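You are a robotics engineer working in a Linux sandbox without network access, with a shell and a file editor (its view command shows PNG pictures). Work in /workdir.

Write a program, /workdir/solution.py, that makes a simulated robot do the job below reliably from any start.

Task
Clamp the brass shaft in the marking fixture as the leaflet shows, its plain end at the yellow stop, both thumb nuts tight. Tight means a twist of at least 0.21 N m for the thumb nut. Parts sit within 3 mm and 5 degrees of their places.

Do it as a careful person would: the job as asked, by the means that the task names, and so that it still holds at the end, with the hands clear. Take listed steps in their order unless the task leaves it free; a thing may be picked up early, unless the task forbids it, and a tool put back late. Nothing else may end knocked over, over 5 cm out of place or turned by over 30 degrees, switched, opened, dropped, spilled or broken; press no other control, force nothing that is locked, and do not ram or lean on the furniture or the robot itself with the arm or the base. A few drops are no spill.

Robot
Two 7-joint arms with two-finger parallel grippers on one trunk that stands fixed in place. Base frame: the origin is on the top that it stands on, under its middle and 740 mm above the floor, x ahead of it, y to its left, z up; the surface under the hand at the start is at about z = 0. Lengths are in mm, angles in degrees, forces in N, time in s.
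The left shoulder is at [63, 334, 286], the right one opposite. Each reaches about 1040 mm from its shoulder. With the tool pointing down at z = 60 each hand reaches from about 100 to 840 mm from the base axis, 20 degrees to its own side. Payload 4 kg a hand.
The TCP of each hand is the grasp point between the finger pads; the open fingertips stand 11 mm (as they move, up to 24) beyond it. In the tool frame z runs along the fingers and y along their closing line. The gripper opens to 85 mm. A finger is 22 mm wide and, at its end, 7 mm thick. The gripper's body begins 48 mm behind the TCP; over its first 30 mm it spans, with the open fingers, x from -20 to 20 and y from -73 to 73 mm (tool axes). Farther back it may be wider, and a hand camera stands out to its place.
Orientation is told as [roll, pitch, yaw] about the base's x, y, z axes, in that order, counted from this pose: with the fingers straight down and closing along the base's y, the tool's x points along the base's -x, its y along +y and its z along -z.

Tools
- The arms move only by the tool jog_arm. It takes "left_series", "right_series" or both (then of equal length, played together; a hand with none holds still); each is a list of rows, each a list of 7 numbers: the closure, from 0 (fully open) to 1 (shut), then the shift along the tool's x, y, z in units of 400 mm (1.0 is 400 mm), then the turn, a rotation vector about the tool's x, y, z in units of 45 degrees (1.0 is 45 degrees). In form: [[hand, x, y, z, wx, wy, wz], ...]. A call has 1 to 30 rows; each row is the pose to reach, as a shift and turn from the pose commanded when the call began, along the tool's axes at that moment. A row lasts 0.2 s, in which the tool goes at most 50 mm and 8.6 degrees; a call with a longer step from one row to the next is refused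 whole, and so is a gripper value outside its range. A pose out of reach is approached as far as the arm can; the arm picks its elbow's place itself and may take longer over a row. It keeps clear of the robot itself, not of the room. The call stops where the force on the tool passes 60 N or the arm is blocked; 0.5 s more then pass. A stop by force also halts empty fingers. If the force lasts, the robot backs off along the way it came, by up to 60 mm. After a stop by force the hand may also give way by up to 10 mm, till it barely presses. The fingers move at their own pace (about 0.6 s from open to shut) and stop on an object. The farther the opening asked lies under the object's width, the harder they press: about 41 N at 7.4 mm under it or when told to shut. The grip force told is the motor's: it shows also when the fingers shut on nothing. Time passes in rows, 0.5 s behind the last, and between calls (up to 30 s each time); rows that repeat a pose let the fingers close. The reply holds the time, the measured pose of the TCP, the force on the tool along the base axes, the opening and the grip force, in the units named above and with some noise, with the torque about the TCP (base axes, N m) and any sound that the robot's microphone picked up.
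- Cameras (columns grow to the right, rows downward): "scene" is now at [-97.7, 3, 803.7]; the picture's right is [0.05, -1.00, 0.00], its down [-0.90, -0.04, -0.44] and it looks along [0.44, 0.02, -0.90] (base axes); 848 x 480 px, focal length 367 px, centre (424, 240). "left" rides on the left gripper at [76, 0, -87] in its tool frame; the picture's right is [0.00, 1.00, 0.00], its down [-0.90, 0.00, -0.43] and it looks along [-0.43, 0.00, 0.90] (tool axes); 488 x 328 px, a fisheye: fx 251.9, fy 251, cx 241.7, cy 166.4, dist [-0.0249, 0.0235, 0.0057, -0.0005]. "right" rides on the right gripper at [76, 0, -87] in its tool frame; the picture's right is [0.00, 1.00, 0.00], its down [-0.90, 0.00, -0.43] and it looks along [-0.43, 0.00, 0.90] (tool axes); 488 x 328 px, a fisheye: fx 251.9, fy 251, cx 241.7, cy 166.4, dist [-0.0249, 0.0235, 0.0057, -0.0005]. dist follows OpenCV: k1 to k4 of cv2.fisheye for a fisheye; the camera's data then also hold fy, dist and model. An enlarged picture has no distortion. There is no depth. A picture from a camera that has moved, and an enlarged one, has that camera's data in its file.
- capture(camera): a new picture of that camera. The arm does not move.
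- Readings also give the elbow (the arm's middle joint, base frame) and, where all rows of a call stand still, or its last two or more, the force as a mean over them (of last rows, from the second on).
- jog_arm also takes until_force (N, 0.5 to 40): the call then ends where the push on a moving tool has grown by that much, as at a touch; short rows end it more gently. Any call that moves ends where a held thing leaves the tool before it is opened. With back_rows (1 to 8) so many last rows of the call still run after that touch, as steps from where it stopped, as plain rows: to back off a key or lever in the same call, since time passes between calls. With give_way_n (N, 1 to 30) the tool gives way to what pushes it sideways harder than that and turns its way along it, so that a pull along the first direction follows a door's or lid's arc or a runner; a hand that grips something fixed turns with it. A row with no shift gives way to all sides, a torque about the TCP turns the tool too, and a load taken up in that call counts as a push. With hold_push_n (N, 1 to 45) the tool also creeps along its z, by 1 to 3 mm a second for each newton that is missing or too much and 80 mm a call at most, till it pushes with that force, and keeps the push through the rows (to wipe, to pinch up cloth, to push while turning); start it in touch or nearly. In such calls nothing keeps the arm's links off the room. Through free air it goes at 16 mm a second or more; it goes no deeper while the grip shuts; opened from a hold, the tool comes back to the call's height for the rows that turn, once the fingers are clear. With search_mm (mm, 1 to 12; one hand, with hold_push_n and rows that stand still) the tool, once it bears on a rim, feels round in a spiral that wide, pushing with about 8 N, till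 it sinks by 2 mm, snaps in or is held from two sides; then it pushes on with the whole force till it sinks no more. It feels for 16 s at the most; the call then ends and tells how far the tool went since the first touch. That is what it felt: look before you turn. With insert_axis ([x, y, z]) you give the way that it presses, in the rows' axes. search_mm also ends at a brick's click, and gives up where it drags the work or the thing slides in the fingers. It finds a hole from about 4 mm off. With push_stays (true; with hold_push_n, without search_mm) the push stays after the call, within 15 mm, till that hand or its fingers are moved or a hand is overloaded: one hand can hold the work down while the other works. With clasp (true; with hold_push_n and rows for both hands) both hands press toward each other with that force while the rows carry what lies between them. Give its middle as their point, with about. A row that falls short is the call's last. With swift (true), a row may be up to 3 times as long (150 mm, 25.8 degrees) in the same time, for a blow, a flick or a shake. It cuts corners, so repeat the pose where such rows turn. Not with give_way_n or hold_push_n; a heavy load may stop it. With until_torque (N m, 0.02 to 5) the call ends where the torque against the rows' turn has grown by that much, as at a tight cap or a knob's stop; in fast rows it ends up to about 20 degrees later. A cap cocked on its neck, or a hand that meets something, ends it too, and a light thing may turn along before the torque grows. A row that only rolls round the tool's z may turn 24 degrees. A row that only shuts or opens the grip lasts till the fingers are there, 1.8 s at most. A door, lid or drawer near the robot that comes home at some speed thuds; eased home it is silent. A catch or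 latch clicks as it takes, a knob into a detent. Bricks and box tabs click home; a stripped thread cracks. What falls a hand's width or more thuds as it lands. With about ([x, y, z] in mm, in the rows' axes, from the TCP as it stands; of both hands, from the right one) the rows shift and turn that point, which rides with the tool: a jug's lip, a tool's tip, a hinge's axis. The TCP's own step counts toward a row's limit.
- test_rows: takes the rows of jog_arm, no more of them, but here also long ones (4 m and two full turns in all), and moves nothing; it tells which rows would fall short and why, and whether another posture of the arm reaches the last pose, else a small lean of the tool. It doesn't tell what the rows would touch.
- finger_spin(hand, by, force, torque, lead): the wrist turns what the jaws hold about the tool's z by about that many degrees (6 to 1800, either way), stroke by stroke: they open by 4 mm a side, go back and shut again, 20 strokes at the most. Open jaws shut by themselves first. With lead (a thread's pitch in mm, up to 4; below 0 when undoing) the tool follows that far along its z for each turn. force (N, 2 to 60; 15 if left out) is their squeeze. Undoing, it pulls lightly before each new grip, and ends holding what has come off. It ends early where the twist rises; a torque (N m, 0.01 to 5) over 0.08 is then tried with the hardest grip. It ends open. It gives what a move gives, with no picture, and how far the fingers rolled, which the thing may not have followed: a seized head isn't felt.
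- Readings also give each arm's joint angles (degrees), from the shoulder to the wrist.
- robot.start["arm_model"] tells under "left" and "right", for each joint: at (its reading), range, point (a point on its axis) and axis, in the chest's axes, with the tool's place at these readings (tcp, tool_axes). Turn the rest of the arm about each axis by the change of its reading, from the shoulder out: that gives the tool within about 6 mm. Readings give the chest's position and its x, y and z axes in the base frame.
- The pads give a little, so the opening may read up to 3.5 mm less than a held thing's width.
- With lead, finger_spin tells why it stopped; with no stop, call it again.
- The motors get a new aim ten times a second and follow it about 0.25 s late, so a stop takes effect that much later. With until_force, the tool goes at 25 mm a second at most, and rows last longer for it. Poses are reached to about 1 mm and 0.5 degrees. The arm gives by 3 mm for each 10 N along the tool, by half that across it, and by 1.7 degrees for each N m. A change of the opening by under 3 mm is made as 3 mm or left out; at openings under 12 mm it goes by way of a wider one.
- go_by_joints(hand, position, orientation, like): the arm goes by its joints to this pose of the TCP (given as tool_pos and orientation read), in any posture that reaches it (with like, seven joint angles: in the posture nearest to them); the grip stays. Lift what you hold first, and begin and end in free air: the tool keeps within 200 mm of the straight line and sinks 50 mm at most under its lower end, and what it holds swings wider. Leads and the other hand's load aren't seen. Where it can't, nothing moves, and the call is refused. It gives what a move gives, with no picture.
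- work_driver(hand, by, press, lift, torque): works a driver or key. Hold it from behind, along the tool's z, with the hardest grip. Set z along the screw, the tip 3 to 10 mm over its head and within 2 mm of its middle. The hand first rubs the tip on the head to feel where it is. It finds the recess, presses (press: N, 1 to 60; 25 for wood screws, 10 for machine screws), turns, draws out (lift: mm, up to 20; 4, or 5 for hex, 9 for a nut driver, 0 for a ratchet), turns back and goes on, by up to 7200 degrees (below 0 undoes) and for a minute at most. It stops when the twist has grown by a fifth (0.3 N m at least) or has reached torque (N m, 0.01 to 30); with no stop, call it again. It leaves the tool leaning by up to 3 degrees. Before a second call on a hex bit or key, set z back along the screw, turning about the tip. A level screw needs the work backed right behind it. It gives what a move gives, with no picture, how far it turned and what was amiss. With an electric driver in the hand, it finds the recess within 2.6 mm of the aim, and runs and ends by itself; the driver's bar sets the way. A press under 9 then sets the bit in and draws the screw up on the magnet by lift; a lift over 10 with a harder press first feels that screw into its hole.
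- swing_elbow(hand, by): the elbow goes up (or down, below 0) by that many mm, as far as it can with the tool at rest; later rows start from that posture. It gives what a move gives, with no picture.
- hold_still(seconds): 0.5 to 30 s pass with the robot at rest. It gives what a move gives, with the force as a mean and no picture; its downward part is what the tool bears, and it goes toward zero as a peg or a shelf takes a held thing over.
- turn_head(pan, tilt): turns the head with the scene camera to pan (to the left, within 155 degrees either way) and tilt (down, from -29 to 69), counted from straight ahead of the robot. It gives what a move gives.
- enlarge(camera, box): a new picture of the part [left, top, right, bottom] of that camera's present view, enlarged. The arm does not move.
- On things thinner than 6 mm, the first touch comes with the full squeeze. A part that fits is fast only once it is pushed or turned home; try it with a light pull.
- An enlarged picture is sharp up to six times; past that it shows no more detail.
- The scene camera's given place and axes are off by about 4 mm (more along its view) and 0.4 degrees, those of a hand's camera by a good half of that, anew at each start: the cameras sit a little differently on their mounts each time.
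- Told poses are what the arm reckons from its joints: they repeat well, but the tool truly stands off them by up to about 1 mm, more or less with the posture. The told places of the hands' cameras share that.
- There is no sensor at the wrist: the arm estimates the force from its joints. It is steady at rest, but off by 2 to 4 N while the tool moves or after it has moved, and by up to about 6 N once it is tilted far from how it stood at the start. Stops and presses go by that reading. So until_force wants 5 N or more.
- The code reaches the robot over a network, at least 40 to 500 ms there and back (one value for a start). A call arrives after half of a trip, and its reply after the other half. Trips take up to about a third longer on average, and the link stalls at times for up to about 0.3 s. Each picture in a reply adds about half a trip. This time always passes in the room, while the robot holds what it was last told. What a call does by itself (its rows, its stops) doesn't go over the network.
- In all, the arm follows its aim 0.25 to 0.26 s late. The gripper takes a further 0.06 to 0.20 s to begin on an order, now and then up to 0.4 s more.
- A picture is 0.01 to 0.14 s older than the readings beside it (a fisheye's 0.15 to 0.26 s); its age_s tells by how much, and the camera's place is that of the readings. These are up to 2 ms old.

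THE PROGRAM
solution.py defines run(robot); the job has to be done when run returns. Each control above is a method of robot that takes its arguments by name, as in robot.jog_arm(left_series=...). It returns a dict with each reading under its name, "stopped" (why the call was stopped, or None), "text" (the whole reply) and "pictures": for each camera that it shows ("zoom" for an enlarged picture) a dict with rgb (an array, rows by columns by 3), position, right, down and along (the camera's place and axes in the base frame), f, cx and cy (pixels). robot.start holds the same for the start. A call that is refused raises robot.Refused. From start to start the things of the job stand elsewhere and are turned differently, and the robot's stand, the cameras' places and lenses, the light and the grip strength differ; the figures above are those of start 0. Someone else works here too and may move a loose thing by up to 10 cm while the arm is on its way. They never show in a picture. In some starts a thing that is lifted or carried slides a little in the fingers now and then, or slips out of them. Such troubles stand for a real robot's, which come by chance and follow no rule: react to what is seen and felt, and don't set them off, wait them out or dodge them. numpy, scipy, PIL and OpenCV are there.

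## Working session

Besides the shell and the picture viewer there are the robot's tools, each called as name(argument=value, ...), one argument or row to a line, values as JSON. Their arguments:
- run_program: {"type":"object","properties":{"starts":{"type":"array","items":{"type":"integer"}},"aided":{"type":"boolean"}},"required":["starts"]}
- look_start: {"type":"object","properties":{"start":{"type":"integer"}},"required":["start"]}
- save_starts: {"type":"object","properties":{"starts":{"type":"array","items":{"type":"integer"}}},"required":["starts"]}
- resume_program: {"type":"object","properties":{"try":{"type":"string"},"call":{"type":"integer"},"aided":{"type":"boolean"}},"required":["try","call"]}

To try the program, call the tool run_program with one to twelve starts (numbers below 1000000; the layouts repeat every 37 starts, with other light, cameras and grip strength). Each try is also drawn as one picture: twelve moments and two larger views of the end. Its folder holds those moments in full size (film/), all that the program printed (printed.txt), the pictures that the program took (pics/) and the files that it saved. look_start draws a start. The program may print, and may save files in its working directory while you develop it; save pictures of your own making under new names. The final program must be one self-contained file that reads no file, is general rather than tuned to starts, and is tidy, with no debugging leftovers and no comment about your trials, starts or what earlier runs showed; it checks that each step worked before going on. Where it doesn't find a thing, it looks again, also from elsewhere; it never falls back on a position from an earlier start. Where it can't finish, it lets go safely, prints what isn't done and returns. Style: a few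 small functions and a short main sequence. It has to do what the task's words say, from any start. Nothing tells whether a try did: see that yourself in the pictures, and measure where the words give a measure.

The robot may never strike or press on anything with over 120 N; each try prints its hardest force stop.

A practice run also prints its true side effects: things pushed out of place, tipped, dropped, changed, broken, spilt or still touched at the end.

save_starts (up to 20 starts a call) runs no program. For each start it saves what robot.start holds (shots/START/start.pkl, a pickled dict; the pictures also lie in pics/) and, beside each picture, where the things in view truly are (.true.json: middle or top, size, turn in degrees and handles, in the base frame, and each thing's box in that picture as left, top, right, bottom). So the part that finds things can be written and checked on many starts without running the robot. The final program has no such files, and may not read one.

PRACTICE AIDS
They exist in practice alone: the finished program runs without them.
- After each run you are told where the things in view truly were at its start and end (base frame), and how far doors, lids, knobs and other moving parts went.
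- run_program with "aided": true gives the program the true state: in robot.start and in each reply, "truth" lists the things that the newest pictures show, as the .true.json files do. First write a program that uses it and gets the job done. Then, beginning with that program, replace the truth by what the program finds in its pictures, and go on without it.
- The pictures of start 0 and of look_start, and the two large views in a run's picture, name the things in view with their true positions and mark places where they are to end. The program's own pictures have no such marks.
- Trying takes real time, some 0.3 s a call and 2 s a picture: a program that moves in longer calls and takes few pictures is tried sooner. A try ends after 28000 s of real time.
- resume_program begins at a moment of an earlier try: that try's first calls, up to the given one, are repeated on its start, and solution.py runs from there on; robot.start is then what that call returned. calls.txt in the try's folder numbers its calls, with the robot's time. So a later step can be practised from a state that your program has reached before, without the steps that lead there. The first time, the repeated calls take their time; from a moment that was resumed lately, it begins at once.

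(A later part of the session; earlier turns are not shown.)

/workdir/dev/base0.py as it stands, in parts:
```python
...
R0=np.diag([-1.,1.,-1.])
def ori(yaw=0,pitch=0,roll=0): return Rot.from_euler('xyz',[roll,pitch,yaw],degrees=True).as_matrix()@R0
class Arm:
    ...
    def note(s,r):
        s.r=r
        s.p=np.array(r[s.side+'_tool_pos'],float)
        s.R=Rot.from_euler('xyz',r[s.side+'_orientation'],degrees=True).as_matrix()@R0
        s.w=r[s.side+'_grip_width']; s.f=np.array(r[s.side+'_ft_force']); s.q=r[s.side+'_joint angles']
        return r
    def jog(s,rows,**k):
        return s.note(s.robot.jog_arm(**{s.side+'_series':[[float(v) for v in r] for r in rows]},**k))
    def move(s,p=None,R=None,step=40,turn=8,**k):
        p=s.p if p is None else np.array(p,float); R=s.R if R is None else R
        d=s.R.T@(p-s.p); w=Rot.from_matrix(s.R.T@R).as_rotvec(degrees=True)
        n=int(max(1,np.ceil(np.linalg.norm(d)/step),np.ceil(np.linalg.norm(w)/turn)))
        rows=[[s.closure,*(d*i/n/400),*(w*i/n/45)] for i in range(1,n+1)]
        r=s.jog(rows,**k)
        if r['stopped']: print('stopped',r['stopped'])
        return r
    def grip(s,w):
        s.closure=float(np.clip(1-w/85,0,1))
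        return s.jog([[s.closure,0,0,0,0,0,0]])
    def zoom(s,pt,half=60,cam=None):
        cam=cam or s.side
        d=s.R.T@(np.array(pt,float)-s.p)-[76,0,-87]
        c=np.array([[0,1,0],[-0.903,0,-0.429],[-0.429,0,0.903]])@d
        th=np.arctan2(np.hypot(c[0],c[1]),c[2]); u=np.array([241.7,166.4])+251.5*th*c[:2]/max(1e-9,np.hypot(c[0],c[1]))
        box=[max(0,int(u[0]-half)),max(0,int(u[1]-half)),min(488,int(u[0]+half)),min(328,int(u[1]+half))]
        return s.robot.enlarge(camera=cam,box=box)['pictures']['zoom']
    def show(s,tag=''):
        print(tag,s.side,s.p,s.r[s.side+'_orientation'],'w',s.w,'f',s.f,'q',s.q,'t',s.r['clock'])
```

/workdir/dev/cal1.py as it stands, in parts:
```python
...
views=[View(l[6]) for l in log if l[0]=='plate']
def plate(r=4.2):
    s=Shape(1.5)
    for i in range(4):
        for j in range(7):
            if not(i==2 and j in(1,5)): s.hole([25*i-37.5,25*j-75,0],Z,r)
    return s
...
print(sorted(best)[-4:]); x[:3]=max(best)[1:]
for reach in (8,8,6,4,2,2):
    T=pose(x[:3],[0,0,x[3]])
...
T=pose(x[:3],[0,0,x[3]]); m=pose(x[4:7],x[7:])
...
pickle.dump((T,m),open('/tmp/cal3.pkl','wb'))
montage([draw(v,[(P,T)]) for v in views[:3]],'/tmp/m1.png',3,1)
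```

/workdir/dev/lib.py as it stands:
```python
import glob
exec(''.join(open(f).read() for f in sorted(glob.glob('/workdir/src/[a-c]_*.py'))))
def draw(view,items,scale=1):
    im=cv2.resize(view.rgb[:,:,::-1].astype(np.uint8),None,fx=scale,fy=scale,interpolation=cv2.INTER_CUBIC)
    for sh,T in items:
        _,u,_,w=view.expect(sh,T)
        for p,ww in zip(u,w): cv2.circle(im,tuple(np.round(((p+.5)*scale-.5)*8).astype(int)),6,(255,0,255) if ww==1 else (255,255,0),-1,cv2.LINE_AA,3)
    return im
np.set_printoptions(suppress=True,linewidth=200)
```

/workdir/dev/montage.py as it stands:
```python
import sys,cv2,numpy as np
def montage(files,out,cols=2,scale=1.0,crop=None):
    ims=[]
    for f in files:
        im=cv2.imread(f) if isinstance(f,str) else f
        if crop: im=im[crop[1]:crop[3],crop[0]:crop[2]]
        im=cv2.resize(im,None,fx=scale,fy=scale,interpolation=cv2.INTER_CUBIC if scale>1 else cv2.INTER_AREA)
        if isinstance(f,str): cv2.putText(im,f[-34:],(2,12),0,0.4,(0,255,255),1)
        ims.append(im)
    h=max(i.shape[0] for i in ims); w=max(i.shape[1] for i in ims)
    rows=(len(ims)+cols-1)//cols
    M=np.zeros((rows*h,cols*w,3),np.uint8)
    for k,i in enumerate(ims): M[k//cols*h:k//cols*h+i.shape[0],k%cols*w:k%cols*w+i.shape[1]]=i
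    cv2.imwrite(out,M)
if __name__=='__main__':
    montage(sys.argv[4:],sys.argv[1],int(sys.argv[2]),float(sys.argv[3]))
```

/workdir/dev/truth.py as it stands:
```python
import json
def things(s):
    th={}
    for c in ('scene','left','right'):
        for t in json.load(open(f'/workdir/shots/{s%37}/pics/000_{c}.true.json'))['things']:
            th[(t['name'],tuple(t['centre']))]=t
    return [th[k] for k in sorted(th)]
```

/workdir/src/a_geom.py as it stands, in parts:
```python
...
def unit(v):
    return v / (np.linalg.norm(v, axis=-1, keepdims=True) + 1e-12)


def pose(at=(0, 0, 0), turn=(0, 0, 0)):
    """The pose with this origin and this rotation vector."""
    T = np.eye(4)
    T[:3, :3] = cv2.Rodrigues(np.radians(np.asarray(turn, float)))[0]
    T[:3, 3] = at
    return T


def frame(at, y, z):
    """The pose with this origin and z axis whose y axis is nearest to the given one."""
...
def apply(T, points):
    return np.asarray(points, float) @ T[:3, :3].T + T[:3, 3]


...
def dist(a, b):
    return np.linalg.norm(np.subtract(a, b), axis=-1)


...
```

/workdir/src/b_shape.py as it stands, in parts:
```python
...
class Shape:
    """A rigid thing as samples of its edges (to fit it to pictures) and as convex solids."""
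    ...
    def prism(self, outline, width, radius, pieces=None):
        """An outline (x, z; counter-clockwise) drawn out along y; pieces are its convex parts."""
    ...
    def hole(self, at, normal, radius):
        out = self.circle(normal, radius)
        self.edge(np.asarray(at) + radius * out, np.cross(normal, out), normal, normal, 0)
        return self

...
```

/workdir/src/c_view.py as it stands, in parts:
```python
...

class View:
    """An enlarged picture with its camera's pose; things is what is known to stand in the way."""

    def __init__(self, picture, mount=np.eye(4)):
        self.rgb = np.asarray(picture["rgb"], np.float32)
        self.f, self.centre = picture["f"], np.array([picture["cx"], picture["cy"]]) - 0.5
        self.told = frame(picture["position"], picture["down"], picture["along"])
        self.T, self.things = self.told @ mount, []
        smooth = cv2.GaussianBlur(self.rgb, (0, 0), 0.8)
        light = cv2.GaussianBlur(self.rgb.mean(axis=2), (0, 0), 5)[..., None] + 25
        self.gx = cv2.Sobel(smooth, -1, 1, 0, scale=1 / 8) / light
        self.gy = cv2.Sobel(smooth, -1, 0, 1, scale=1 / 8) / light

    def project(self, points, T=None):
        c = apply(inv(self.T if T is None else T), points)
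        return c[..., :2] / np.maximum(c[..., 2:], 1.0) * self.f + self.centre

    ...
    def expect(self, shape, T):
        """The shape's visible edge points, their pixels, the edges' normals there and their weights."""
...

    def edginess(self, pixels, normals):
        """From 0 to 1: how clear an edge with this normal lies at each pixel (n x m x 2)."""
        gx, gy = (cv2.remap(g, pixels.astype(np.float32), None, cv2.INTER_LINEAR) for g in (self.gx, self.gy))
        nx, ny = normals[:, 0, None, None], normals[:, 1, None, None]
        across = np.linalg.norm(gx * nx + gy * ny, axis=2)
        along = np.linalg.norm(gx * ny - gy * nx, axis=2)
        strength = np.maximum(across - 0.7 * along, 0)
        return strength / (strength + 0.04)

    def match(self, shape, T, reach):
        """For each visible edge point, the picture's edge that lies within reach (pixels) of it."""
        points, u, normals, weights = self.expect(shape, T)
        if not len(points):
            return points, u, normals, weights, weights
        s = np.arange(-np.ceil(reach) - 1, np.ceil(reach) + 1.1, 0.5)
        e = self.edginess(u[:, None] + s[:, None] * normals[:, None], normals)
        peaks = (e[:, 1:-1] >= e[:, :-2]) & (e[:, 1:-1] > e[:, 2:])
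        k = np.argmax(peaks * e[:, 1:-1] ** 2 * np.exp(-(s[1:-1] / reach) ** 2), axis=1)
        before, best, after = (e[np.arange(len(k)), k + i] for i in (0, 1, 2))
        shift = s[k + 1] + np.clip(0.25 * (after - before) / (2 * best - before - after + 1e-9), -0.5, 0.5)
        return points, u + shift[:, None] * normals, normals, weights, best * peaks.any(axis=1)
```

View /tmp/m1.png

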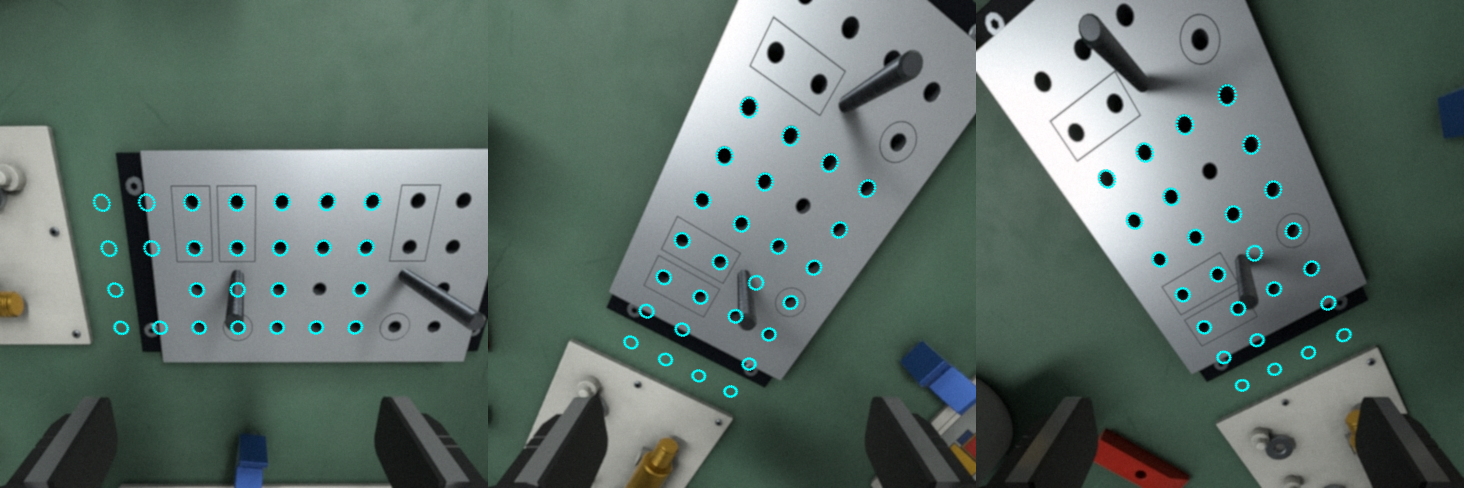

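```bash
cd /workdir/dev; python3 - <<'E'
s=open('../src/c_view.py').read()
a=s.index("        smooth = cv2.GaussianBlur"); b=s.index("    def project")
s=s[:a]+'''        smooth = cv2.GaussianBlur((self.rgb / 255) ** GAMMA, (0, 0), 0.8)
        self.light = cv2.GaussianBlur(smooth.mean(axis=2), (0, 0), 2.5) ** 0.8 + 0.015
        self.gx, self.gy = (cv2.Sobel(smooth, -1, *d, scale=1 / 8) for d in ((1, 0), (0, 1)))

'''+s[b:]
a=s.index("    def edginess"); 
s=s[:a]+'''    def edginess(self, pixels, normals):
        """The slope across these normals at the pixels (n x m x 2), and from 0 to 1 how clear an edge it is."""
        gx, gy, light = (cv2.remap(g, pixels.astype(np.float32), None, cv2.INTER_LINEAR)
                         for g in (self.gx, self.gy, self.light))
        nx, ny = normals.astype(np.float32).T[:, :, None, None]
        across = np.linalg.norm(gx * nx + gy * ny, axis=2)
        along = np.linalg.norm(gx * ny - gy * nx, axis=2)
        strength = np.maximum(across - 0.7 * along, 0) / (light + 1e-3)
        return across, strength / (strength + 0.05)

    def match(self, shape, T, reach):
        """For each visible edge point, the picture's edge that lies within reach (pixels) of it."""
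        points, u, normals, weights = self.expect(shape, T)
        if not len(points):
            return points, u, normals, weights, weights
        s = np.arange(-np.ceil(reach) - 1, np.ceil(reach) + 1.1)
        slope, clear = self.edginess(u[:, None] + s[:, None] * normals[:, None], normals)
        peaks = clear[:, 1:-1] * (slope[:, 1:-1] >= slope[:, :-2]) * (slope[:, 1:-1] > slope[:, 2:])
        k = np.argmax(peaks ** 2 * np.exp(-(s[1:-1] / reach) ** 2), axis=1)
        before, best, after = (slope[np.arange(len(k)), k + i] for i in (0, 1, 2))
        shift = s[k + 1] + np.clip(0.5 * (after - before) / (2 * best - before - after + 1e-9), -0.5, 0.5)
        return points, u + shift[:, None] * normals, normals, weights, peaks[np.arange(len(k)), k]


'''
s=s.replace("class View:","GAMMA = 2.2\n\n\nclass View:")
open('../src/c_view.py','w').write(s)
s=open('cal1.py').read()
a=s.index("best=[]"); b=s.index("for reach in")
s=s[:a]+"x[:7]=[253.8,44.2,17.7,0.1,-1,2.7,.5]\n"+s[b:]
s=s.replace("if not(i==2 and j in(1,5))","if not(i==2 and j in(1,5))").replace("r=4.2","r=4.1").replace("(8,8,6,4,2,2)","(4,4,2,2,2)")
s=s.replace("montage([draw","""import json
def load(f):
    d=json.load(open(f+'.json')); d['rgb']=cv2.imread(f+'.png')[:,:,::-1]; return d
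v=View(load('/workdir/runs/005_start3/pics/008_zoom'),m)
for k in (8,4,3):
    p,u,n,w,e=v.match(P,T,k)
    c=np.round((p[:,:2]+[12.5,0])/25)*25-[12.5,0]; out=np.c_[unit(p[:,:2]-c),np.zeros(len(p))]
    r2=least_squares(lambda d:np.sum((v.project(apply(pose(d[:3])@T@pose(turn=d[3:6]),p+out*d[6]))-u)*n,1)*e,np.zeros(7),loss='cauchy',f_scale=.5)
    print(r2.x.round(2),np.median(abs(r2.fun)))
def ortho(v,T,z,x0,x1,y0,y1,k=4):
    g=np.stack(np.meshgrid(np.arange(x1,x0,-1/k),np.arange(y1,y0,-1/k),[z],indexing='ij'),-1)[:,:,0]
    im=cv2.remap(v.rgb,v.project(apply(T,g)).astype(np.float32),None,cv2.INTER_CUBIC).clip(0,255)[:,:,::-1].astype(np.uint8).copy()
    for x in range(-(-x0//10)*10,x1,10):
        cv2.line(im,(0,int((x1-x)*k)),(8,int((x1-x)*k)),(0,0,255)); cv2.putText(im,str(x),(8,int((x1-x)*k)+4),0,.35,(0,0,255))
    for y in range(-(-y0//10)*10,y1,10):
        cv2.line(im,(int((y1-y)*k),0),(int((y1-y)*k),8),(0,0,255)); cv2.putText(im,str(y),(int((y1-y)*k)-10,20),0,.35,(0,0,255))
    return im
montage([ortho(views[i],T,0,-80,80,-130,130,3) for i in (0,3)],'/tmp/m2.png',2,1)
montage([draw""")
open('cal1.py','w').write(s)
E
python3 cal1.py
```

```text
[253.61  44.35  19.31   0.04  -0.57   3.4   -0.5    0.04  -0.19   0.1 ] 0.17296791482111729
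[253.61  44.35  19.13   0.04  -0.56   3.32  -0.34   0.04  -0.19   0.1 ] 0.1550818635482367
[253.6   44.35  19.54   0.05  -0.59   3.49  -0.71   0.04  -0.18   0.1 ] 0.14940351251545664
[253.6   44.35  19.55   0.05  -0.59   3.5   -0.72   0.04  -0.18   0.1 ] 0.15023502654714982
[253.6   44.35  19.55   0.05  -0.59   3.5   -0.72   0.04  -0.18   0.1 ] 0.14984506045252885
[-0.15 -0.17  0.13 -0.04  0.09 -0.  ] 0.079 0.03 0.92 371.2
[ 0.    0.01  0.15  0.   -0.04  0.01] 0.109 0.06 0.92 371.2
[ 0.04 -0.05  0.1   0.08  0.02  0.01] 0.13 0.09 0.92 371.1
[-0.09  0.05  0.17 -0.13 -0.01  0.01] 0.114 0.03 0.93 371.2
[ 0.08 -0.03 -0.34 -0.2   0.14  0.02] 0.08 0.04 0.93 371.2
[-0.03  0.22 -0.04 -0.14  0.19  0.01] 0.064 0.02 0.92 371.2
[ 0.07  0.13  0.04 -0.11  0.05  0.03] 0.073 0.05 0.93 437.7
[0.1  0.07 0.13 0.01 0.04 0.01] 0.096 0.02 0.89 437.7
[ 0.19 -0.39 -0.09 -0.07 -0.01  0.    0.16] 0.10316459686199139
[ 0.2  -0.39 -0.11 -0.08 -0.02 -0.    0.16] 0.10612471393599585
[ 0.19 -0.38 -0.09 -0.09  0.01 -0.    0.16] 0.09341457631819795
```

View /tmp/m2.png

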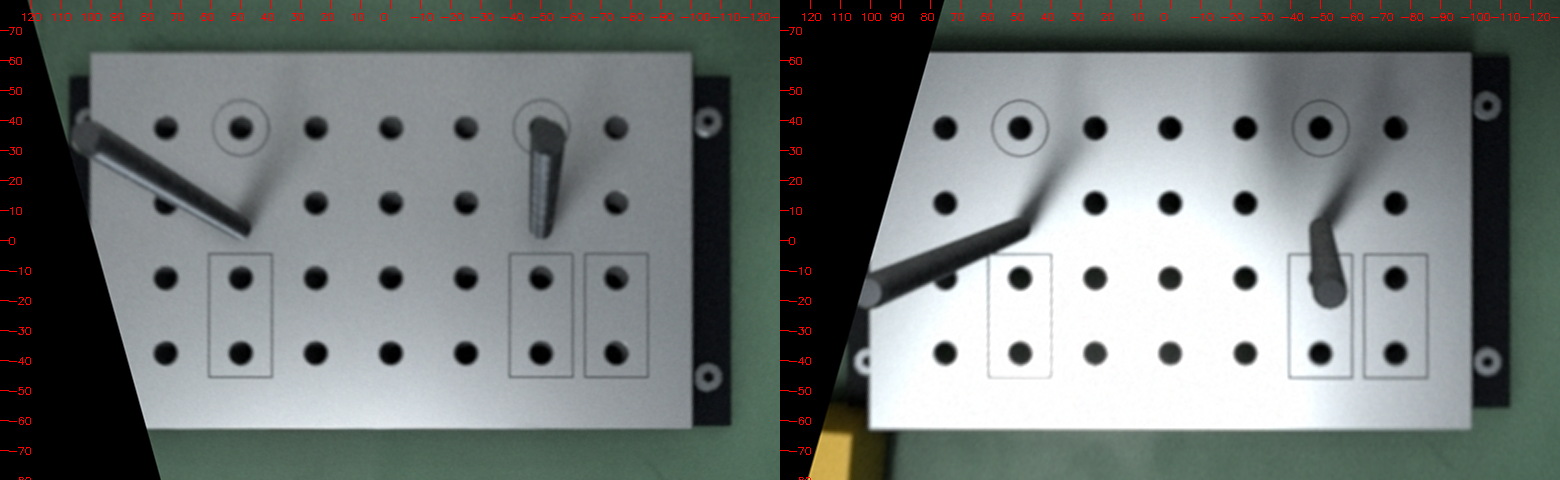

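```bash
cd /workdir; cat dev/base0.py - > solution.py <<'E'
def run(robot):
    L=Arm(robot,'left'); A=Arm(robot,'right')
    log=[]
    def shot(arm,name,pt,half):
        arm.move()
        p=arm.zoom(pt,half); log.append((name,arm.side,arm.p.copy(),arm.R.copy(),arm.w,arm.q,p))
    def joints(arm,p,R,like=None):
        o=Rot.from_matrix(R@R0).as_euler('xyz',degrees=True)
        t0=arm.r['clock']; t=time.time()
        try:
            r=arm.note(robot.go_by_joints(hand=arm.side,position=[float(v) for v in p],orientation=[float(v) for v in o],**({'like':like} if like else {})))
            print('joints',r['text'].split('\n')[0][:200],r['stopped'],time.time()-t); arm.show()
        except robot.Refused as e: print('refused',e)
    L.move([330,520,330])
    sc=robot.start['pictures']['scene']
    C=np.array(sc['position']); M=np.array([sc['right'],sc['down'],sc['along']])
    P=np.array([330.,-20,300]); v=(C-P)/np.linalg.norm(C-P)
    z=np.cross(v,[1,0,0.]); z=np.array([0,1.,0]); z-=v*(v@z); z/=np.linalg.norm(z)
    for name,R in (('front',np.column_stack([v,np.cross(z,v),z])),('side',np.column_stack([np.cross(v,z),v,z]))):
        joints(A,P+z*60,R)
        for w in (85,24):
            A.grip(w)
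            c=M@(A.p-A.R[:,2]*(100 if w==85 else 20)-C); u=c[:2]/c[2]*sc['f']+[424,240]; h=110 if w==85 else 55
            p=robot.enlarge(camera='scene',box=[int(u[0]-h),int(u[1]-h*.56),int(u[0]+h),int(u[1]+h*.56)])['pictures']['zoom']
            log.append((name,'scene',A.p.copy(),A.R.copy(),A.w,A.q,p))
    A.grip(85)
    joints(A,[300,-50,260],ori(-90),[50,20,0,100,0,60,40])
    for name,pt,yaw,pitch,z,back,half in (('vee',[404,3,20],-7,0,70,90,45),('vee',[404,3,20],-60,0,70,90,45),('plate',[256,44,60],-90,0,130,40,110),('stud',[258,-6,70],0,0,110,60,70),
            ('strap',[106,-111,8],-200,0,100,60,70),('strap',[106,-111,8],-158,0,70,110,70),
            ('shaft',[275,-170,23],-180,0,110,0,70),('shaft',[275,-250,23],-180,0,110,0,70),('tray',[250,-210,10],-180,0,200,0,110),('tray',[250,-210,10],-90,0,170,90,110),('ltray',[250,250,10],-90,0,200,30,110)):
        R=ori(yaw)
        A.move(A.p*[1,1,0]+[0,0,200],ori(-110))
        A.move(np.array([pt[0],pt[1],200])+R[:,0]*back,R)
        A.move(np.array([pt[0],pt[1],z])+R[:,0]*back,R); A.show()
        shot(A,name,pt,half)
    for tilt in (-30,30):
        R=ori(-90)@Rot.from_euler('y',tilt,degrees=True).as_matrix()
        A.move(np.array([254,44,20])-R[:,2]*160,R); A.show(); shot(A,'plate',[254,44,20],110)
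    A.move([300,-100,200],ori(-90))
    A.move([330,-100,50],ori(-90))
    for w in (85,50,20,0):
        A.move([345,-100,40]); A.grip(w)
        r=A.jog([[A.closure,0,0,i*3/400,0,0,0] for i in range(1,14)],until_force=5); A.show(str(r['stopped']))
    A.move([330,-100,150])
    pickle.dump(log,open('log.pkl','wb'))
E
```

```text
(no output)
```

run_program(
  starts=[3],
)

```text
start 3: the program ran to its end; ended at 169 s after 89 calls; force stops 0; side effects: none; picture: runs/008_start3/film.png
truly, at the start (base frame, mm): end stop middle [174.0, 177.0, 10.0], turned -45.0 degrees; turned brass shaft middle [275.0, -213.0, 23.0], turned -90.0 degrees; vee block middle [87.0, 190.0, 21.0], turned -32.0 degrees; heel post middle [137.0, 226.0, 27.0], turned 2.0 degrees; clamp strap middle [106.0, -111.0, 8.0], turned 22.0 degrees; thick washer middle [213.0, -149.0, 9.0], turned -91.0 degrees; vee block middle [404.0, 3.0, 21.0], turned -97.0 degrees; heel post middle [88.0, 410.0, 27.0], turned 162.0 degrees; clamp strap middle [420.0, -242.0, 8.0], turned 33.0 degrees; thick washer middle [229.0, -218.0, 9.0], turned -99.0 degrees; thumb nut middle [130.0, -201.0, 8.0], turned -15.0 degrees; thumb nut middle [144.0, -288.0, 8.0], turned -135.0 degrees; leaflet middle [539.0, 103.0, 133.0], turned -90.0 degrees
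truly, at the end (base frame, mm): end stop middle [174.0, 177.0, 10.0], turned -45.0 degrees; turned brass shaft middle [275.0, -213.0, 23.0], turned -90.0 degrees; vee block middle [87.0, 190.0, 21.0], turned -32.0 degrees; heel post middle [137.0, 226.0, 27.0], turned 2.0 degrees; clamp strap middle [106.0, -111.0, 8.0], turned 22.0 degrees; thick washer middle [213.0, -149.0, 9.0], turned -91.0 degrees; vee block middle [404.0, 3.0, 21.0], turned -97.0 degrees; heel post middle [88.0, 410.0, 27.0], turned 162.0 degrees; clamp strap middle [420.0, -242.0, 8.0], turned 33.0 degrees; thick washer middle [229.0, -218.0, 9.0], turned -99.0 degrees; thumb nut middle [130.0, -201.0, 8.0], turned -15.0 degrees; thumb nut middle [144.0, -288.0, 8.0], turned -135.0 degrees; leaflet middle [539.0, 103.0, 133.0], turned -90.0 degrees
9 -1.1] q [65.0, 31.7, 1.2, 98.9, -1.2, 49.7, 26.6] t 59.9
 right [197.2  -6.2 110.2] [-0.1, 0.0, 0.1] w 85.2 f [-0.3 -0.3  0.5] q [54.6, 24.4, -16.1, 119.9, 11.0, 37.2, 102.0] t 68.8
 right [ 162.6 -131.    99.8] [0.4, 0.2, 160.3] w 85.2 f [ 0.6 -0.7 -1.4] q [76.1, 13.1, 15.9, 142.8, -7.9, 25.1, -73.0] t 79.4
 right [207.9 -70.6  70.2] [0.1, -0.1, -158.1] w 85.2 f [-0.6 -1.6  0.3] q [66.9, 24.5, 8.7, 132.4, -8.8, 23.7, -29.0] t 88.8
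 right [ 274.9 -169.1  109.3] [0.2, 0.0, -180.0] w 85.2 f [ 0.1 -1.2 -0.7] q [48.1, 15.4, 13.7, 135.0, -6.9, 30.2, -28.9] t 97.4
 right [ 274.7 -250.1  109.6] [0.1, -0.2, -180.0] w 85.2 f [-0.5 -0.7  0.1] q [28.1, 11.5, 9.2, 141.1, -3.8, 27.8, -15.7] t 106.4
 right [ 250.5 -210.3  200.1] [-0.3, 0.0, -179.8] w 85.2 f [-0.7 -0.4 -0.7] q [24.7, -2.8, -6.5, 131.4, -0.7, 51.2, -30.6] t 115.0
 right [ 250.6 -119.9  170.2] [0.1, -0.2, -89.8] w 85.2 f [ 0.  -0.9  0.2] q [40.9, 8.7, -7.7, 126.4, 1.9, 45.1, 40.3] t 122.5
 right [249.7 279.4 198.5] [0.2, -0.1, -89.9] w 85.2 f [-0.7 -0.2 -2.2] q [68.6, 51.6, -11.6, 46.5, 9.3, 82.5, 13.0] t 131.8
 right [254.3 124.7 157.6] [-0.1, -29.9, -89.9] w 85.2 f [-1.4  0.4 -0.1] q [69.1, 55.0, -7.8, 54.5, 13.8, 100.0, 13.7] t 135.8
 right [253.  -36.8 158.6] [0.4, 30.1, -89.9] w 85.2 f [-0.1 -0.1 -1.1] q [-15.5, 23.5, -64.5, 137.9, -0.8, 9.7, 47.8] t 140.6
stopped in row 10 (right hand): the force on the tool changed by as much as was asked; the commanded pose now lies on the row's line, as far along as the tool got right [ 346.4 -100.    16.8] [-0.1, -0.2, -90.0] w 85.2 f [-0.8 -0.3  0.8] q [20.6, 40.8, -25.3, 120.9, 38.8, 26.7, 13.9] t 151.3
stopped in row 8 (right hand): the force on the tool changed by as much as was asked; the commanded pose now lies on the row's line, as far along as the tool got right [ 344.8 -100.5   20.9] [0.0, -0.2, -90.1] w 50.4 f [-0.9 -0.5  0.4] q [20.4, 40.1, -25.7, 121.1, 38.4, 27.0, 14.1] t 156.6
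stopped in row 7 (right hand): the force on the tool changed by as much as was asked; the commanded pose now lies on the row's line, as far along as the tool got right [ 344.3 -100.1   24.2] [0.0, -0.2, -90.1] w 20.4 f [-1.2 -0.2  0.9] q [20.2, 39.7, -26.1, 121.1, 37.9, 27.5, 14.4] t 161.8
stopped in row 7 (right hand): the force on the tool changed by as much as was asked; the commanded pose now lies on the row's line, as far along as the tool got right [ 345.2 -100.1   24. ] [0.0, -0.2, -90.1] w 0.0 f [-1.4 -1.1 -0.4] q [20.2, 39.8, -26.1, 120.9, 37.8, 27.5, 14.6] t 166.7
```

```bash
cd /workdir/runs/008_start3; head -8 printed.txt | cut -c1-250; python3 - <<'E'
import pickle,sys,cv2
sys.path.insert(0,'/workdir/dev')
from lib import *
from montage import montage
log=pickle.load(open('log.pkl','rb'))
ims=[]
for l in log[:4]:
    v=View(l[6]); T=np.eye(4); T[:3,:3]=l[3]; T[:3,3]=l[2]
    k=3 if l[4]>50 else 5
    zs=np.arange(40,-230 if l[4]>50 else -120,-1/k); ys=np.arange(-100,110,1/k) if l[4]>50 else np.arange(-63,63,1/k)
    A,B=np.meshgrid(zs,ys)
    g=np.stack([0*A,B,A],-1) if l[0]=='front' else np.stack([B,0*A,A],-1)
    im=cv2.remap(v.rgb,v.project(apply(T,g)).astype(np.float32),None,cv2.INTER_CUBIC).clip(0,255)
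    im=(255*(im/255)**.6)[:,:,::-1].astype(np.uint8).copy()
    for z in range(40,int(zs[-1]),-20):
        x=int((40-z)*k); im[::4,x]=(0,0,255); cv2.putText(im,str(z),(x,12),0,.4,(0,0,255))
    for y in range(-100,110,20):
        x=int((y-ys[0])*k)
        if 0<=x<im.shape[0]: im[x,::4]=(0,0,255); cv2.putText(im,str(y),(0,x),0,.4,(0,0,255))
    ims.append(im)
montage(ims,'/tmp/m1.png',2,1)
E
```

```text
joints clock: 8.9 None 7.051674127578735
 right [331.   39.6 298.1] [87.6, 49.2, -2.9] w 85.2 f [-0.4  1.1 -1.7] q [142.7, -83.6, 93.5, 141.3, 19.0, -15.8, 109.4] t 8.9
joints clock: 22.4 None 9.913828372955322
 right [331.1  40.1 297.7] [88.0, -40.9, 0.1] w 24.0 f [-2.1  1.2 -1.3] q [22.0, 37.7, 12.4, 140.1, -103.7, 95.2, -53.6] t 22.4
joints clock: 36.0 None 6.971543788909912
 right [300.2 -49.4 260.4] [0.1, 0.0, -90.1] w 85.2 f [-0.7 -0.9 -1.4] q [42.6, 11.6, -8.0, 102.7, 1.8, 65.8, 38.7] t 36.0
 right [314.3  15.   70.1] [0.0, 0.1, -7.1] w 85.2 f [-1.2 -0.1 -0.6] q [39.3, 37.0, -20.5, 107.8, 19.5, 38.8, 101.5] t 43.0
 right [358.2  81.3  69.2] [-0.2, 0.1, -60.0] w 85.2 f [-0.4 -0.2 -1.1] q [49.5, 42.6, -7.0, 91.6, 6.2, 46.2, 61.1] t 52.7
```

View /tmp/m1.png

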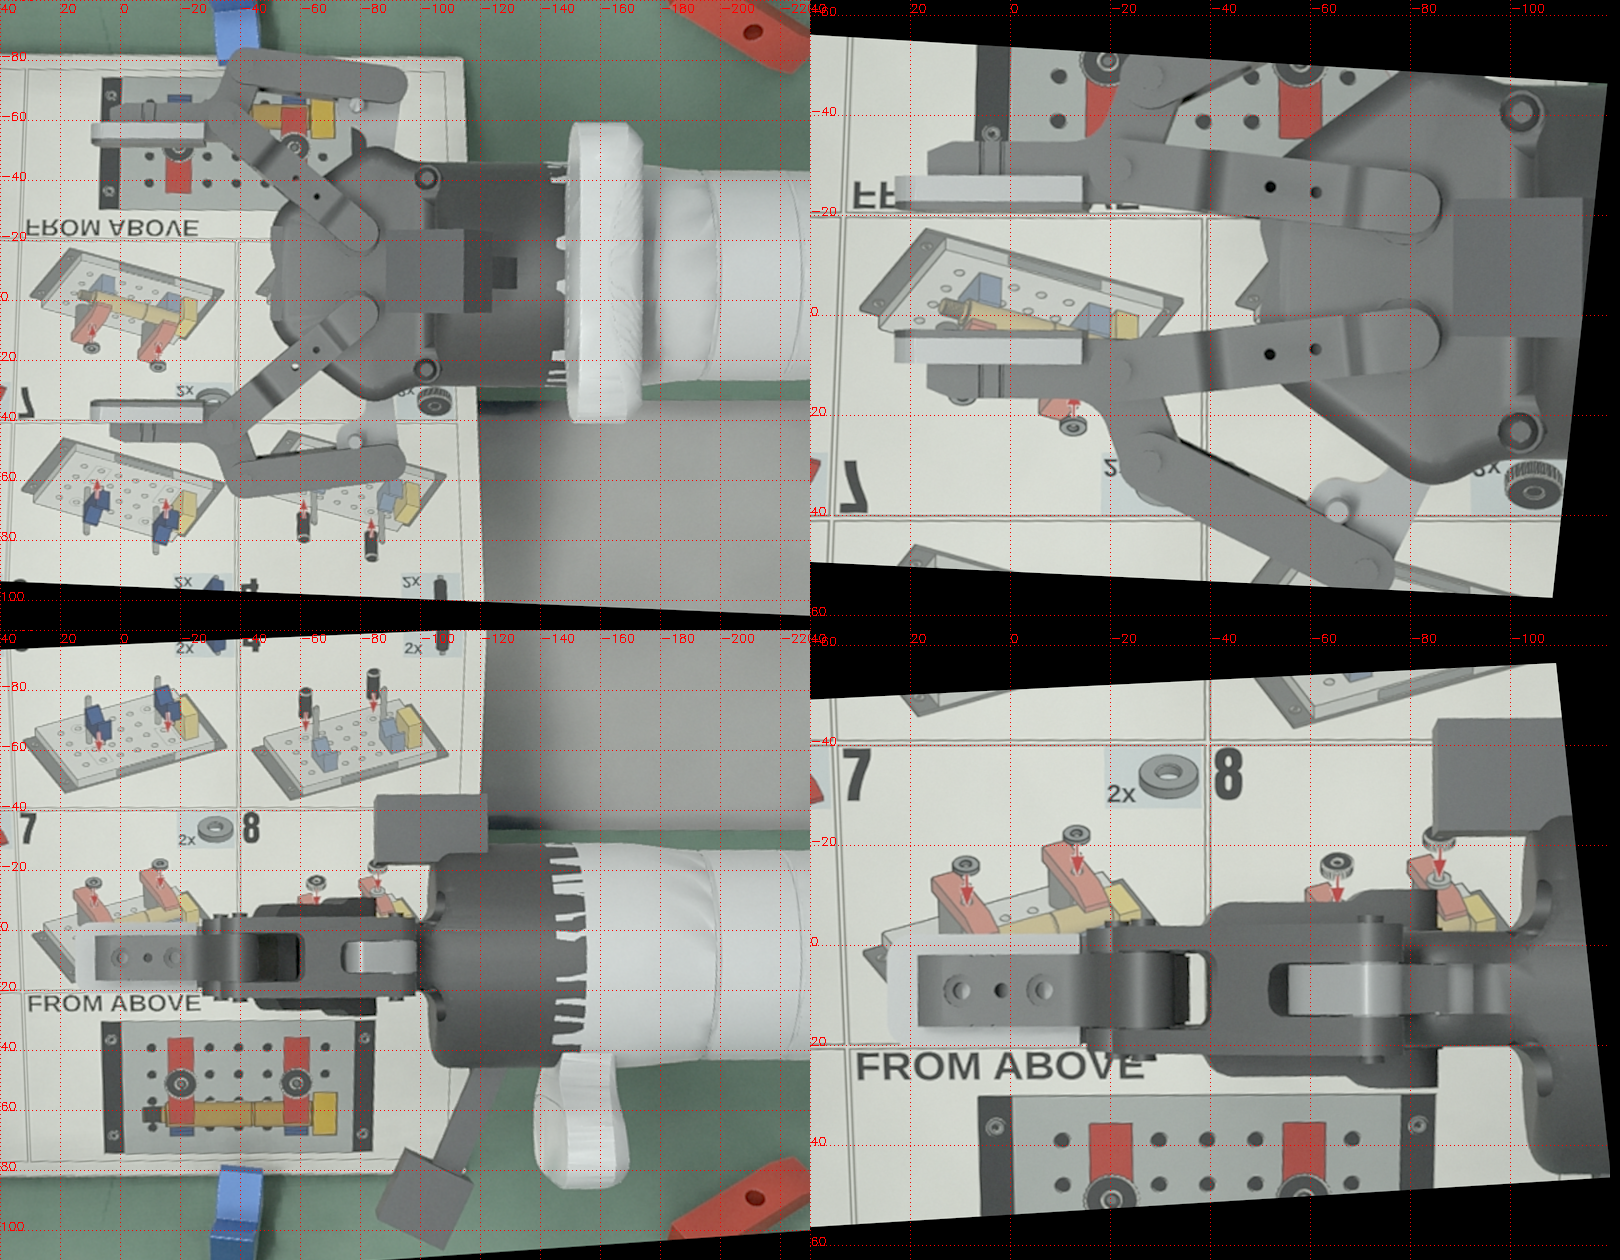

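```bash
cd /workdir/runs/008_start3; python3 - <<'E'
import pickle,sys,cv2
sys.path.insert(0,'/workdir/dev')
from montage import montage
log=pickle.load(open('log.pkl','rb'))
ims=[l[6]['rgb'][:,:,::-1].copy() for l in log]
print([(i,l[0]) for i,l in enumerate(log)])
montage([ims[i] for i in (4,5,7,8,9,10,12,13)],'/tmp/m1.png',4,1)
E
```

```text
[(0, 'front'), (1, 'front'), (2, 'side'), (3, 'side'), (4, 'vee'), (5, 'vee'), (6, 'plate'), (7, 'stud'), (8, 'strap'), (9, 'strap'), (10, 'shaft'), (11, 'shaft'), (12, 'tray'), (13, 'tray'), (14, 'ltray'), (15, 'plate'), (16, 'plate')]
```

View /tmp/m1.png

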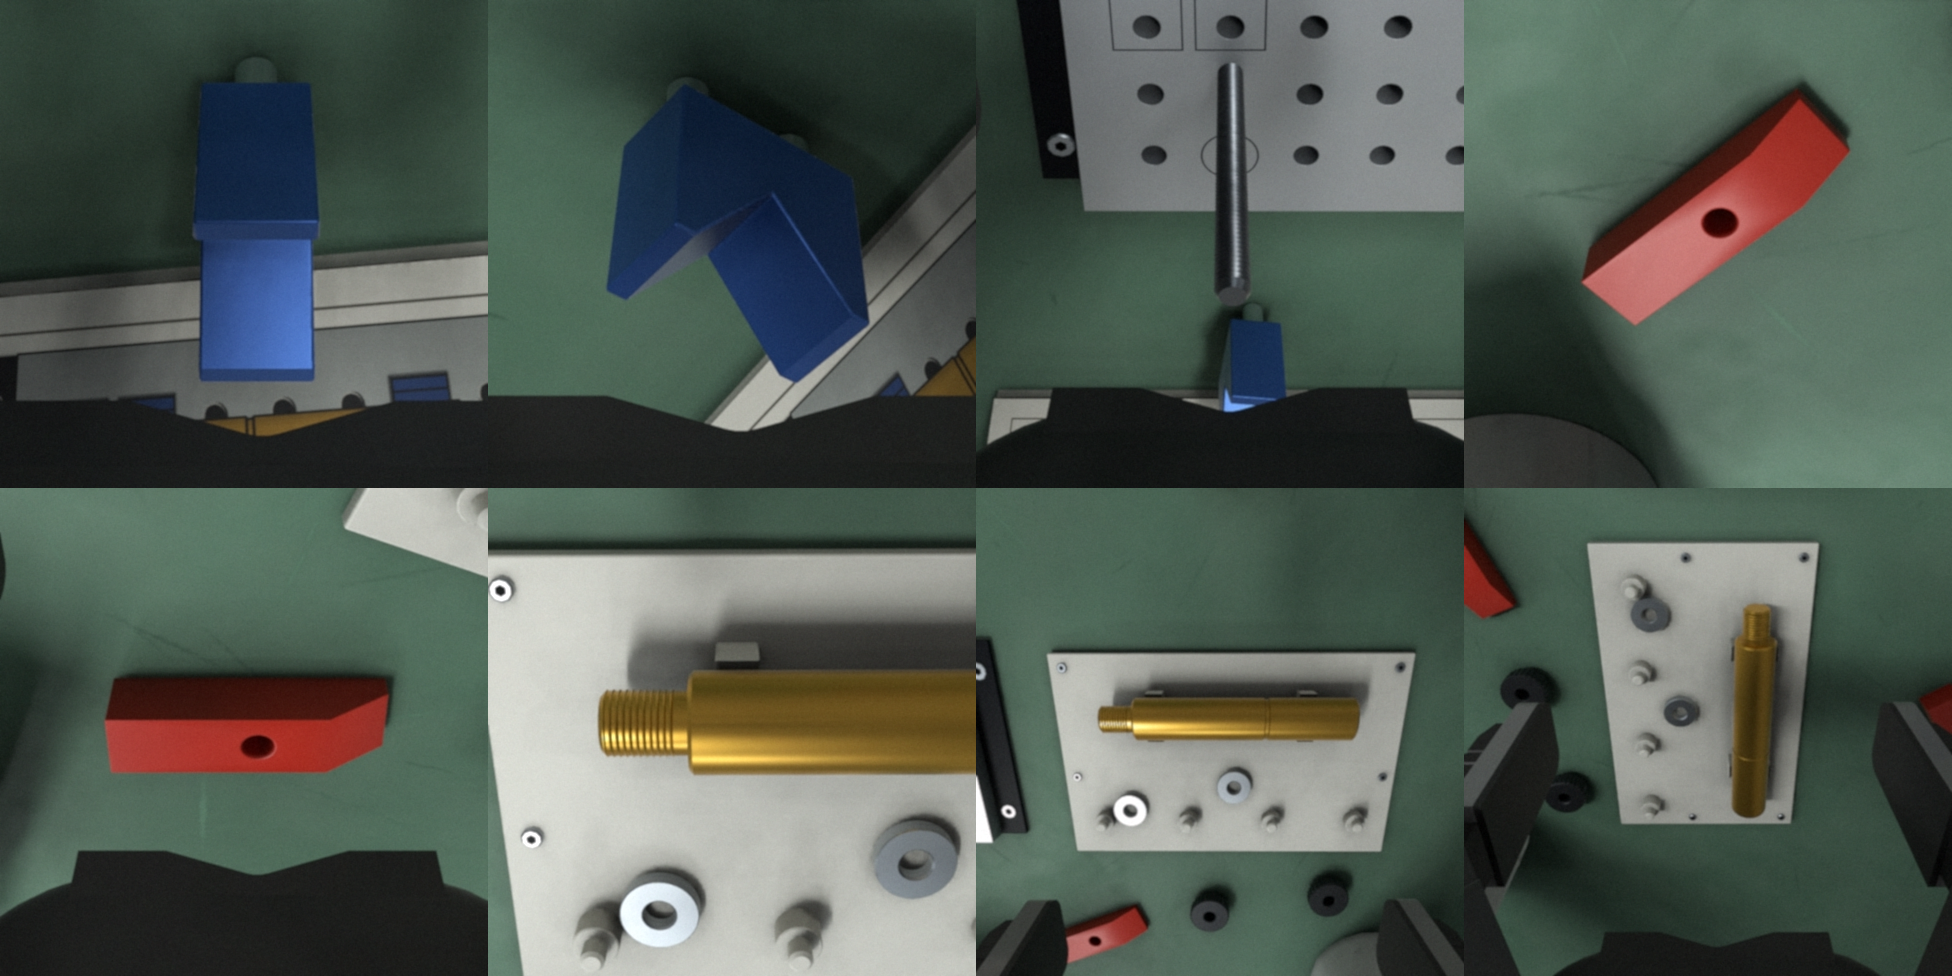

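```bash
cd /workdir/dev; cat > cal2.py <<'E'
from lib import *
import pickle
from montage import montage
from scipy.optimize import minimize
l1=pickle.load(open('/workdir/runs/007_start3/log.pkl','rb')); l2=pickle.load(open('/workdir/runs/008_start3/log.pkl','rb'))
views=[View(l[6]) for l in l1+l2 if l[0]=='plate']
def plate(r=4.2):
    s=Shape(1.5)
    for i in range(4):
        for j in range(7):
            if not(i==2 and j in(1,5)): s.hole([25*i-37.5,25*j-75,0],Z,r)
    return s
P=plate()
x=np.array([253.6,44.35,18,0,-.6,2.9,.7,0,-.18,.1])
for reach in (6,4,4,2,2):
    T=pose(x[:3],[0,0,x[3]])
    for v in views: v.T=v.told@pose(x[4:7],x[7:])
    M=[v.match(P,T,reach) for v in views]
    def res(x):
        T=pose(x[:3],[0,0,x[3]]); m=pose(x[4:7],x[7:])
        return np.concatenate([np.sum((v.project(apply(T,p),v.told@m)-u)*n,1)*e for v,(p,u,n,w,e) in zip(views,M)])
    r=least_squares(res,x,loss='cauchy',f_scale=reach/2); x=r.x
print(x.round(2),np.median(abs(r.fun)))
TP=pose(x[:3],[0,0,x[3]]); m=pose(x[4:7],x[7:])
for v in views:
    v.T=v.told@m
    p,u,n,w,e=v.match(P,TP,3)
    r=least_squares(lambda d:np.sum((v.project(apply(pose(d[:3])@TP@pose(turn=d[3:]),p))-u)*n,1)*e,np.zeros(6),loss='cauchy',f_scale=.3)
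    print(r.x.round(2),end=' ')
pickle.dump((TP,m),open('/tmp/cal3.pkl','wb'))
E
python3 cal2.py
cat > dims.py <<'E'
from lib import *
import pickle,sys
from montage import montage
from scipy.optimize import minimize
l1=pickle.load(open('/workdir/runs/007_start3/log.pkl','rb')); l2=pickle.load(open('/workdir/runs/008_start3/log.pkl','rb'))
TP,m=pickle.load(open('/tmp/cal3.pkl','rb'))
def fitp(views,s,Ts,reaches):
    # one pose, plus a small shift per view
    for reach in reaches:
        M=[v.match(s,T,reach*v.f/dist(v.T[:3,3],T[:3,3])) for v,T in zip(views,Ts)]
        n=len(views)
        def Tv(d,i): return pose(d[6+3*i:9+3*i]+d[:3])@Ts[i]@pose(turn=d[3:6])
        def res(d): return np.concatenate([np.sum((v.project(apply(Tv(d,i),p))-u)*nn,1)*e*w for i,(v,(p,u,nn,w,e)) in enumerate(zip(views,M))]+[d[6:]*10,d[:6]*.1])
        d=least_squares(res,np.zeros(6+3*n),loss='soft_l1',f_scale=.5).x
        Ts=[Tv(d,i) for i in range(n)]
    return Ts
def dims(name,views,build,q,T,free):
    q=np.array(q,float); Ts=fitp(views,build(*q),[T]*len(views),(3,3,2,2,1.5,1))
    def cost(q):
        s=build(*q); c=0
        for v,T in zip(views,Ts):
            k=v.f/dist(v.T[:3,3],T[:3,3])
            p,u,n,w,e=v.match(s,T,max(2.5,k*rr)); r=np.sum((v.project(apply(T,p))-u)*n,1)/k
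            c-=np.mean(e*w*np.exp(-np.abs(r)/(rr/1.5)))
        return c
    for rr in (1.5,1.5,1,1,.6,.6,.6):
        for i in free:
            c=[(cost(q+np.eye(len(q))[i]*d),d) for d in np.linspace(-rr/1.5,rr/1.5,9) if q[i]+d>0]; q[i]+=min(c)[1]
        Ts=fitp(views,build(*q),Ts,(rr,rr))
    print(name,q.round(2),Ts[0][:3,3].round(1),Rotation.from_matrix(Ts[0][:3,:3]).as_euler('xyz',degrees=True).round(1),cost(q)/len(views))
    return [draw(v,[(build(*q),T)]) for v,T in zip(views,Ts)]
V=lambda *ls:[View(l[6],m) for l in ls]
def stop(L,W,H,r,pl,pr,pb):
    s=Shape().prism([(-L/2,0),(L/2,0),(L/2,H),(-L/2,H)],W,r)
    for x in(-12.5,12.5): s.rod([x,0,-pl],[x,0,0],pr,(pb,None))
    return s
def vee(L,W,H,r,fl,d):
    s=Shape().prism([(-L/2,0),(L/2,0),(L/2,H),(L/2-fl,H),(0,d),(fl-L/2,H),(-L/2,H)],W,r,[(0,1,2,3,4),(0,1,4,5,6)])
    for x in(-12.5,12.5): s.rod([x,0,-10],[x,0,0],4,(1,None))
    return s
def post(R,H,b,pl): return Shape().rod([0,0,0],[0,0,H],R,(b,b)).rod([0,0,-pl],[0,0,0],4,(1,None))
def strap(a,b,W,H,t,n,r,hr):
    return Shape().prism([(-a,0),(b,0),(b,H),(t-a,H),(-a,n)],W,r).hole([0,0,H],Z,hr).hole([0,0,0],-Z,hr)
def shaft(R,L,r,l,b): return Shape().rod([0,0,0],[0,0,L],R,(b,b)).rod([0,0,L],[0,0,L+l],r,(None,b))
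def ring(R,H,r,b): return Shape(1).rod([0,0,0],[0,0,H],R,(b,b)).hole([0,0,H],Z,r)
def studs(x,H,r,b):
    s=plate()
    for y in(-50,50): s.rod([x,y,0],[x,y,H],r,(0,b))
    return s
if __name__=='__main__':
    ims=[]
    ims+=dims('stop',V(l1[8],l1[9]),stop,[40,20,41,.6,10,4,1],frame([177.5,173.5,10],Z,[1,-1,0])@pose([0,0,-20.5]),range(7))[:1]
    ims+=dims('vee',V(l2[4],l2[5]),vee,[40,20,31,.5,3,14],pose([404,3,10],[0,0,-7]),range(6))[1:]
    ims+=dims('post',V(l1[11],l1[9]),post,[9,44,.7,10],pose([137,226,10]),range(4))[:1]
    ims+=dims('strap',V(l2[8],l2[9]),strap,[39,42,22,15,20,8,.4,4.7],pose([106,-111,0],[0,0,112]),range(8))
    ims+=dims('shaft',V(l2[10],l2[11],l2[12],l2[13]),shaft,[12,126,8,22,.8],frame([275,-287,23],Z,Y),range(5))[2:3]
    ims+=dims('washer',V(l1[16],l2[10]),ring,[11,5,4.7,.3],pose([229,-218,6]),range(4))[:1]
    ims+=dims('nut',V(l1[17],l2[12]),ring,[14,15,4.5,.5],pose([130,-201,0]),range(4))[:1]
    montage(ims,'/tmp/m1.png',4,1)
E
python3 dims.py
```

```text
[253.64  44.32  17.79   0.03  -0.31   2.95   0.86   0.1   -0.25   0.1 ] 0.15167791999145863
[-0.17 -0.14  0.06 -0.09  0.2  -0.  ] [0.   0.05 0.17 0.02 0.12 0.  ] [ 0.06 -0.01  0.11  0.09 -0.   -0.  ] [-0.08  0.06  0.21 -0.07 -0.09  0.  ] [ 0.07 -0.02 -0.38 -0.21  0.04  0.01] [-0.05  0.23 -0.12 -0.18  0.15  0.01] [-0.02  0.16 -0.05 -0.04 -0.01  0.02] [0.09 0.01 0.03 0.04 0.1  0.  ] [-0.03  0.06  0.08  0.04  0.06  0.02] [ 0.15  0.03  0.3   0.05  0.18 -0.07] [ 0.03 -0.12 -0.1   0.08  0.07  0.01] stop [39.3  21.08 41.7   0.5   9.88  3.5   1.47] [163.5 188.8   8.6] [78.8 -3.6 46. ] -0.14512313500457844
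vee [39.58 20.37 31.    0.25  3.58 14.6 ] [405.8   2.    7.4] [-0.3  0.  -7.1] -0.4531015267676889
post [ 8.25 43.28  0.93 10.52] [145.1 230.9  23.6] [-1.5  6.5 16.7] -0.3638488259604936
strap [38.85 42.   21.9  15.   17.97  5.97  0.4   4.28] [ 106.  -112.8   -0.2] [  0.    0.2 112. ] -0.5439316256051676
shaft [ 11.9  126.     7.5   20.9    0.68] [ 274.5 -286.5   23.9] [  90.2   27.4 -179.8] -0.5902538107694829
washer [10.83  5.17  4.95  0.3 ] [ 228.1 -218.2    5.8] [  0.2  -0.1 -63.9] -0.5238793750021237
nut [14.   14.9   4.9   0.43] [ 131.  -203.5    2.7] [  2.5  -3.4 -66.9] -0.31861813457013805
numpy/_core/fromnumeric.py:3860: RuntimeWarning: Mean of empty slice.
  return _methods._mean(a, axis=axis, dtype=dtype,
numpy/_core/_methods.py:144: RuntimeWarning: invalid value encountered in scalar divide
  ret = ret.dtype.type(ret / rcount)
```

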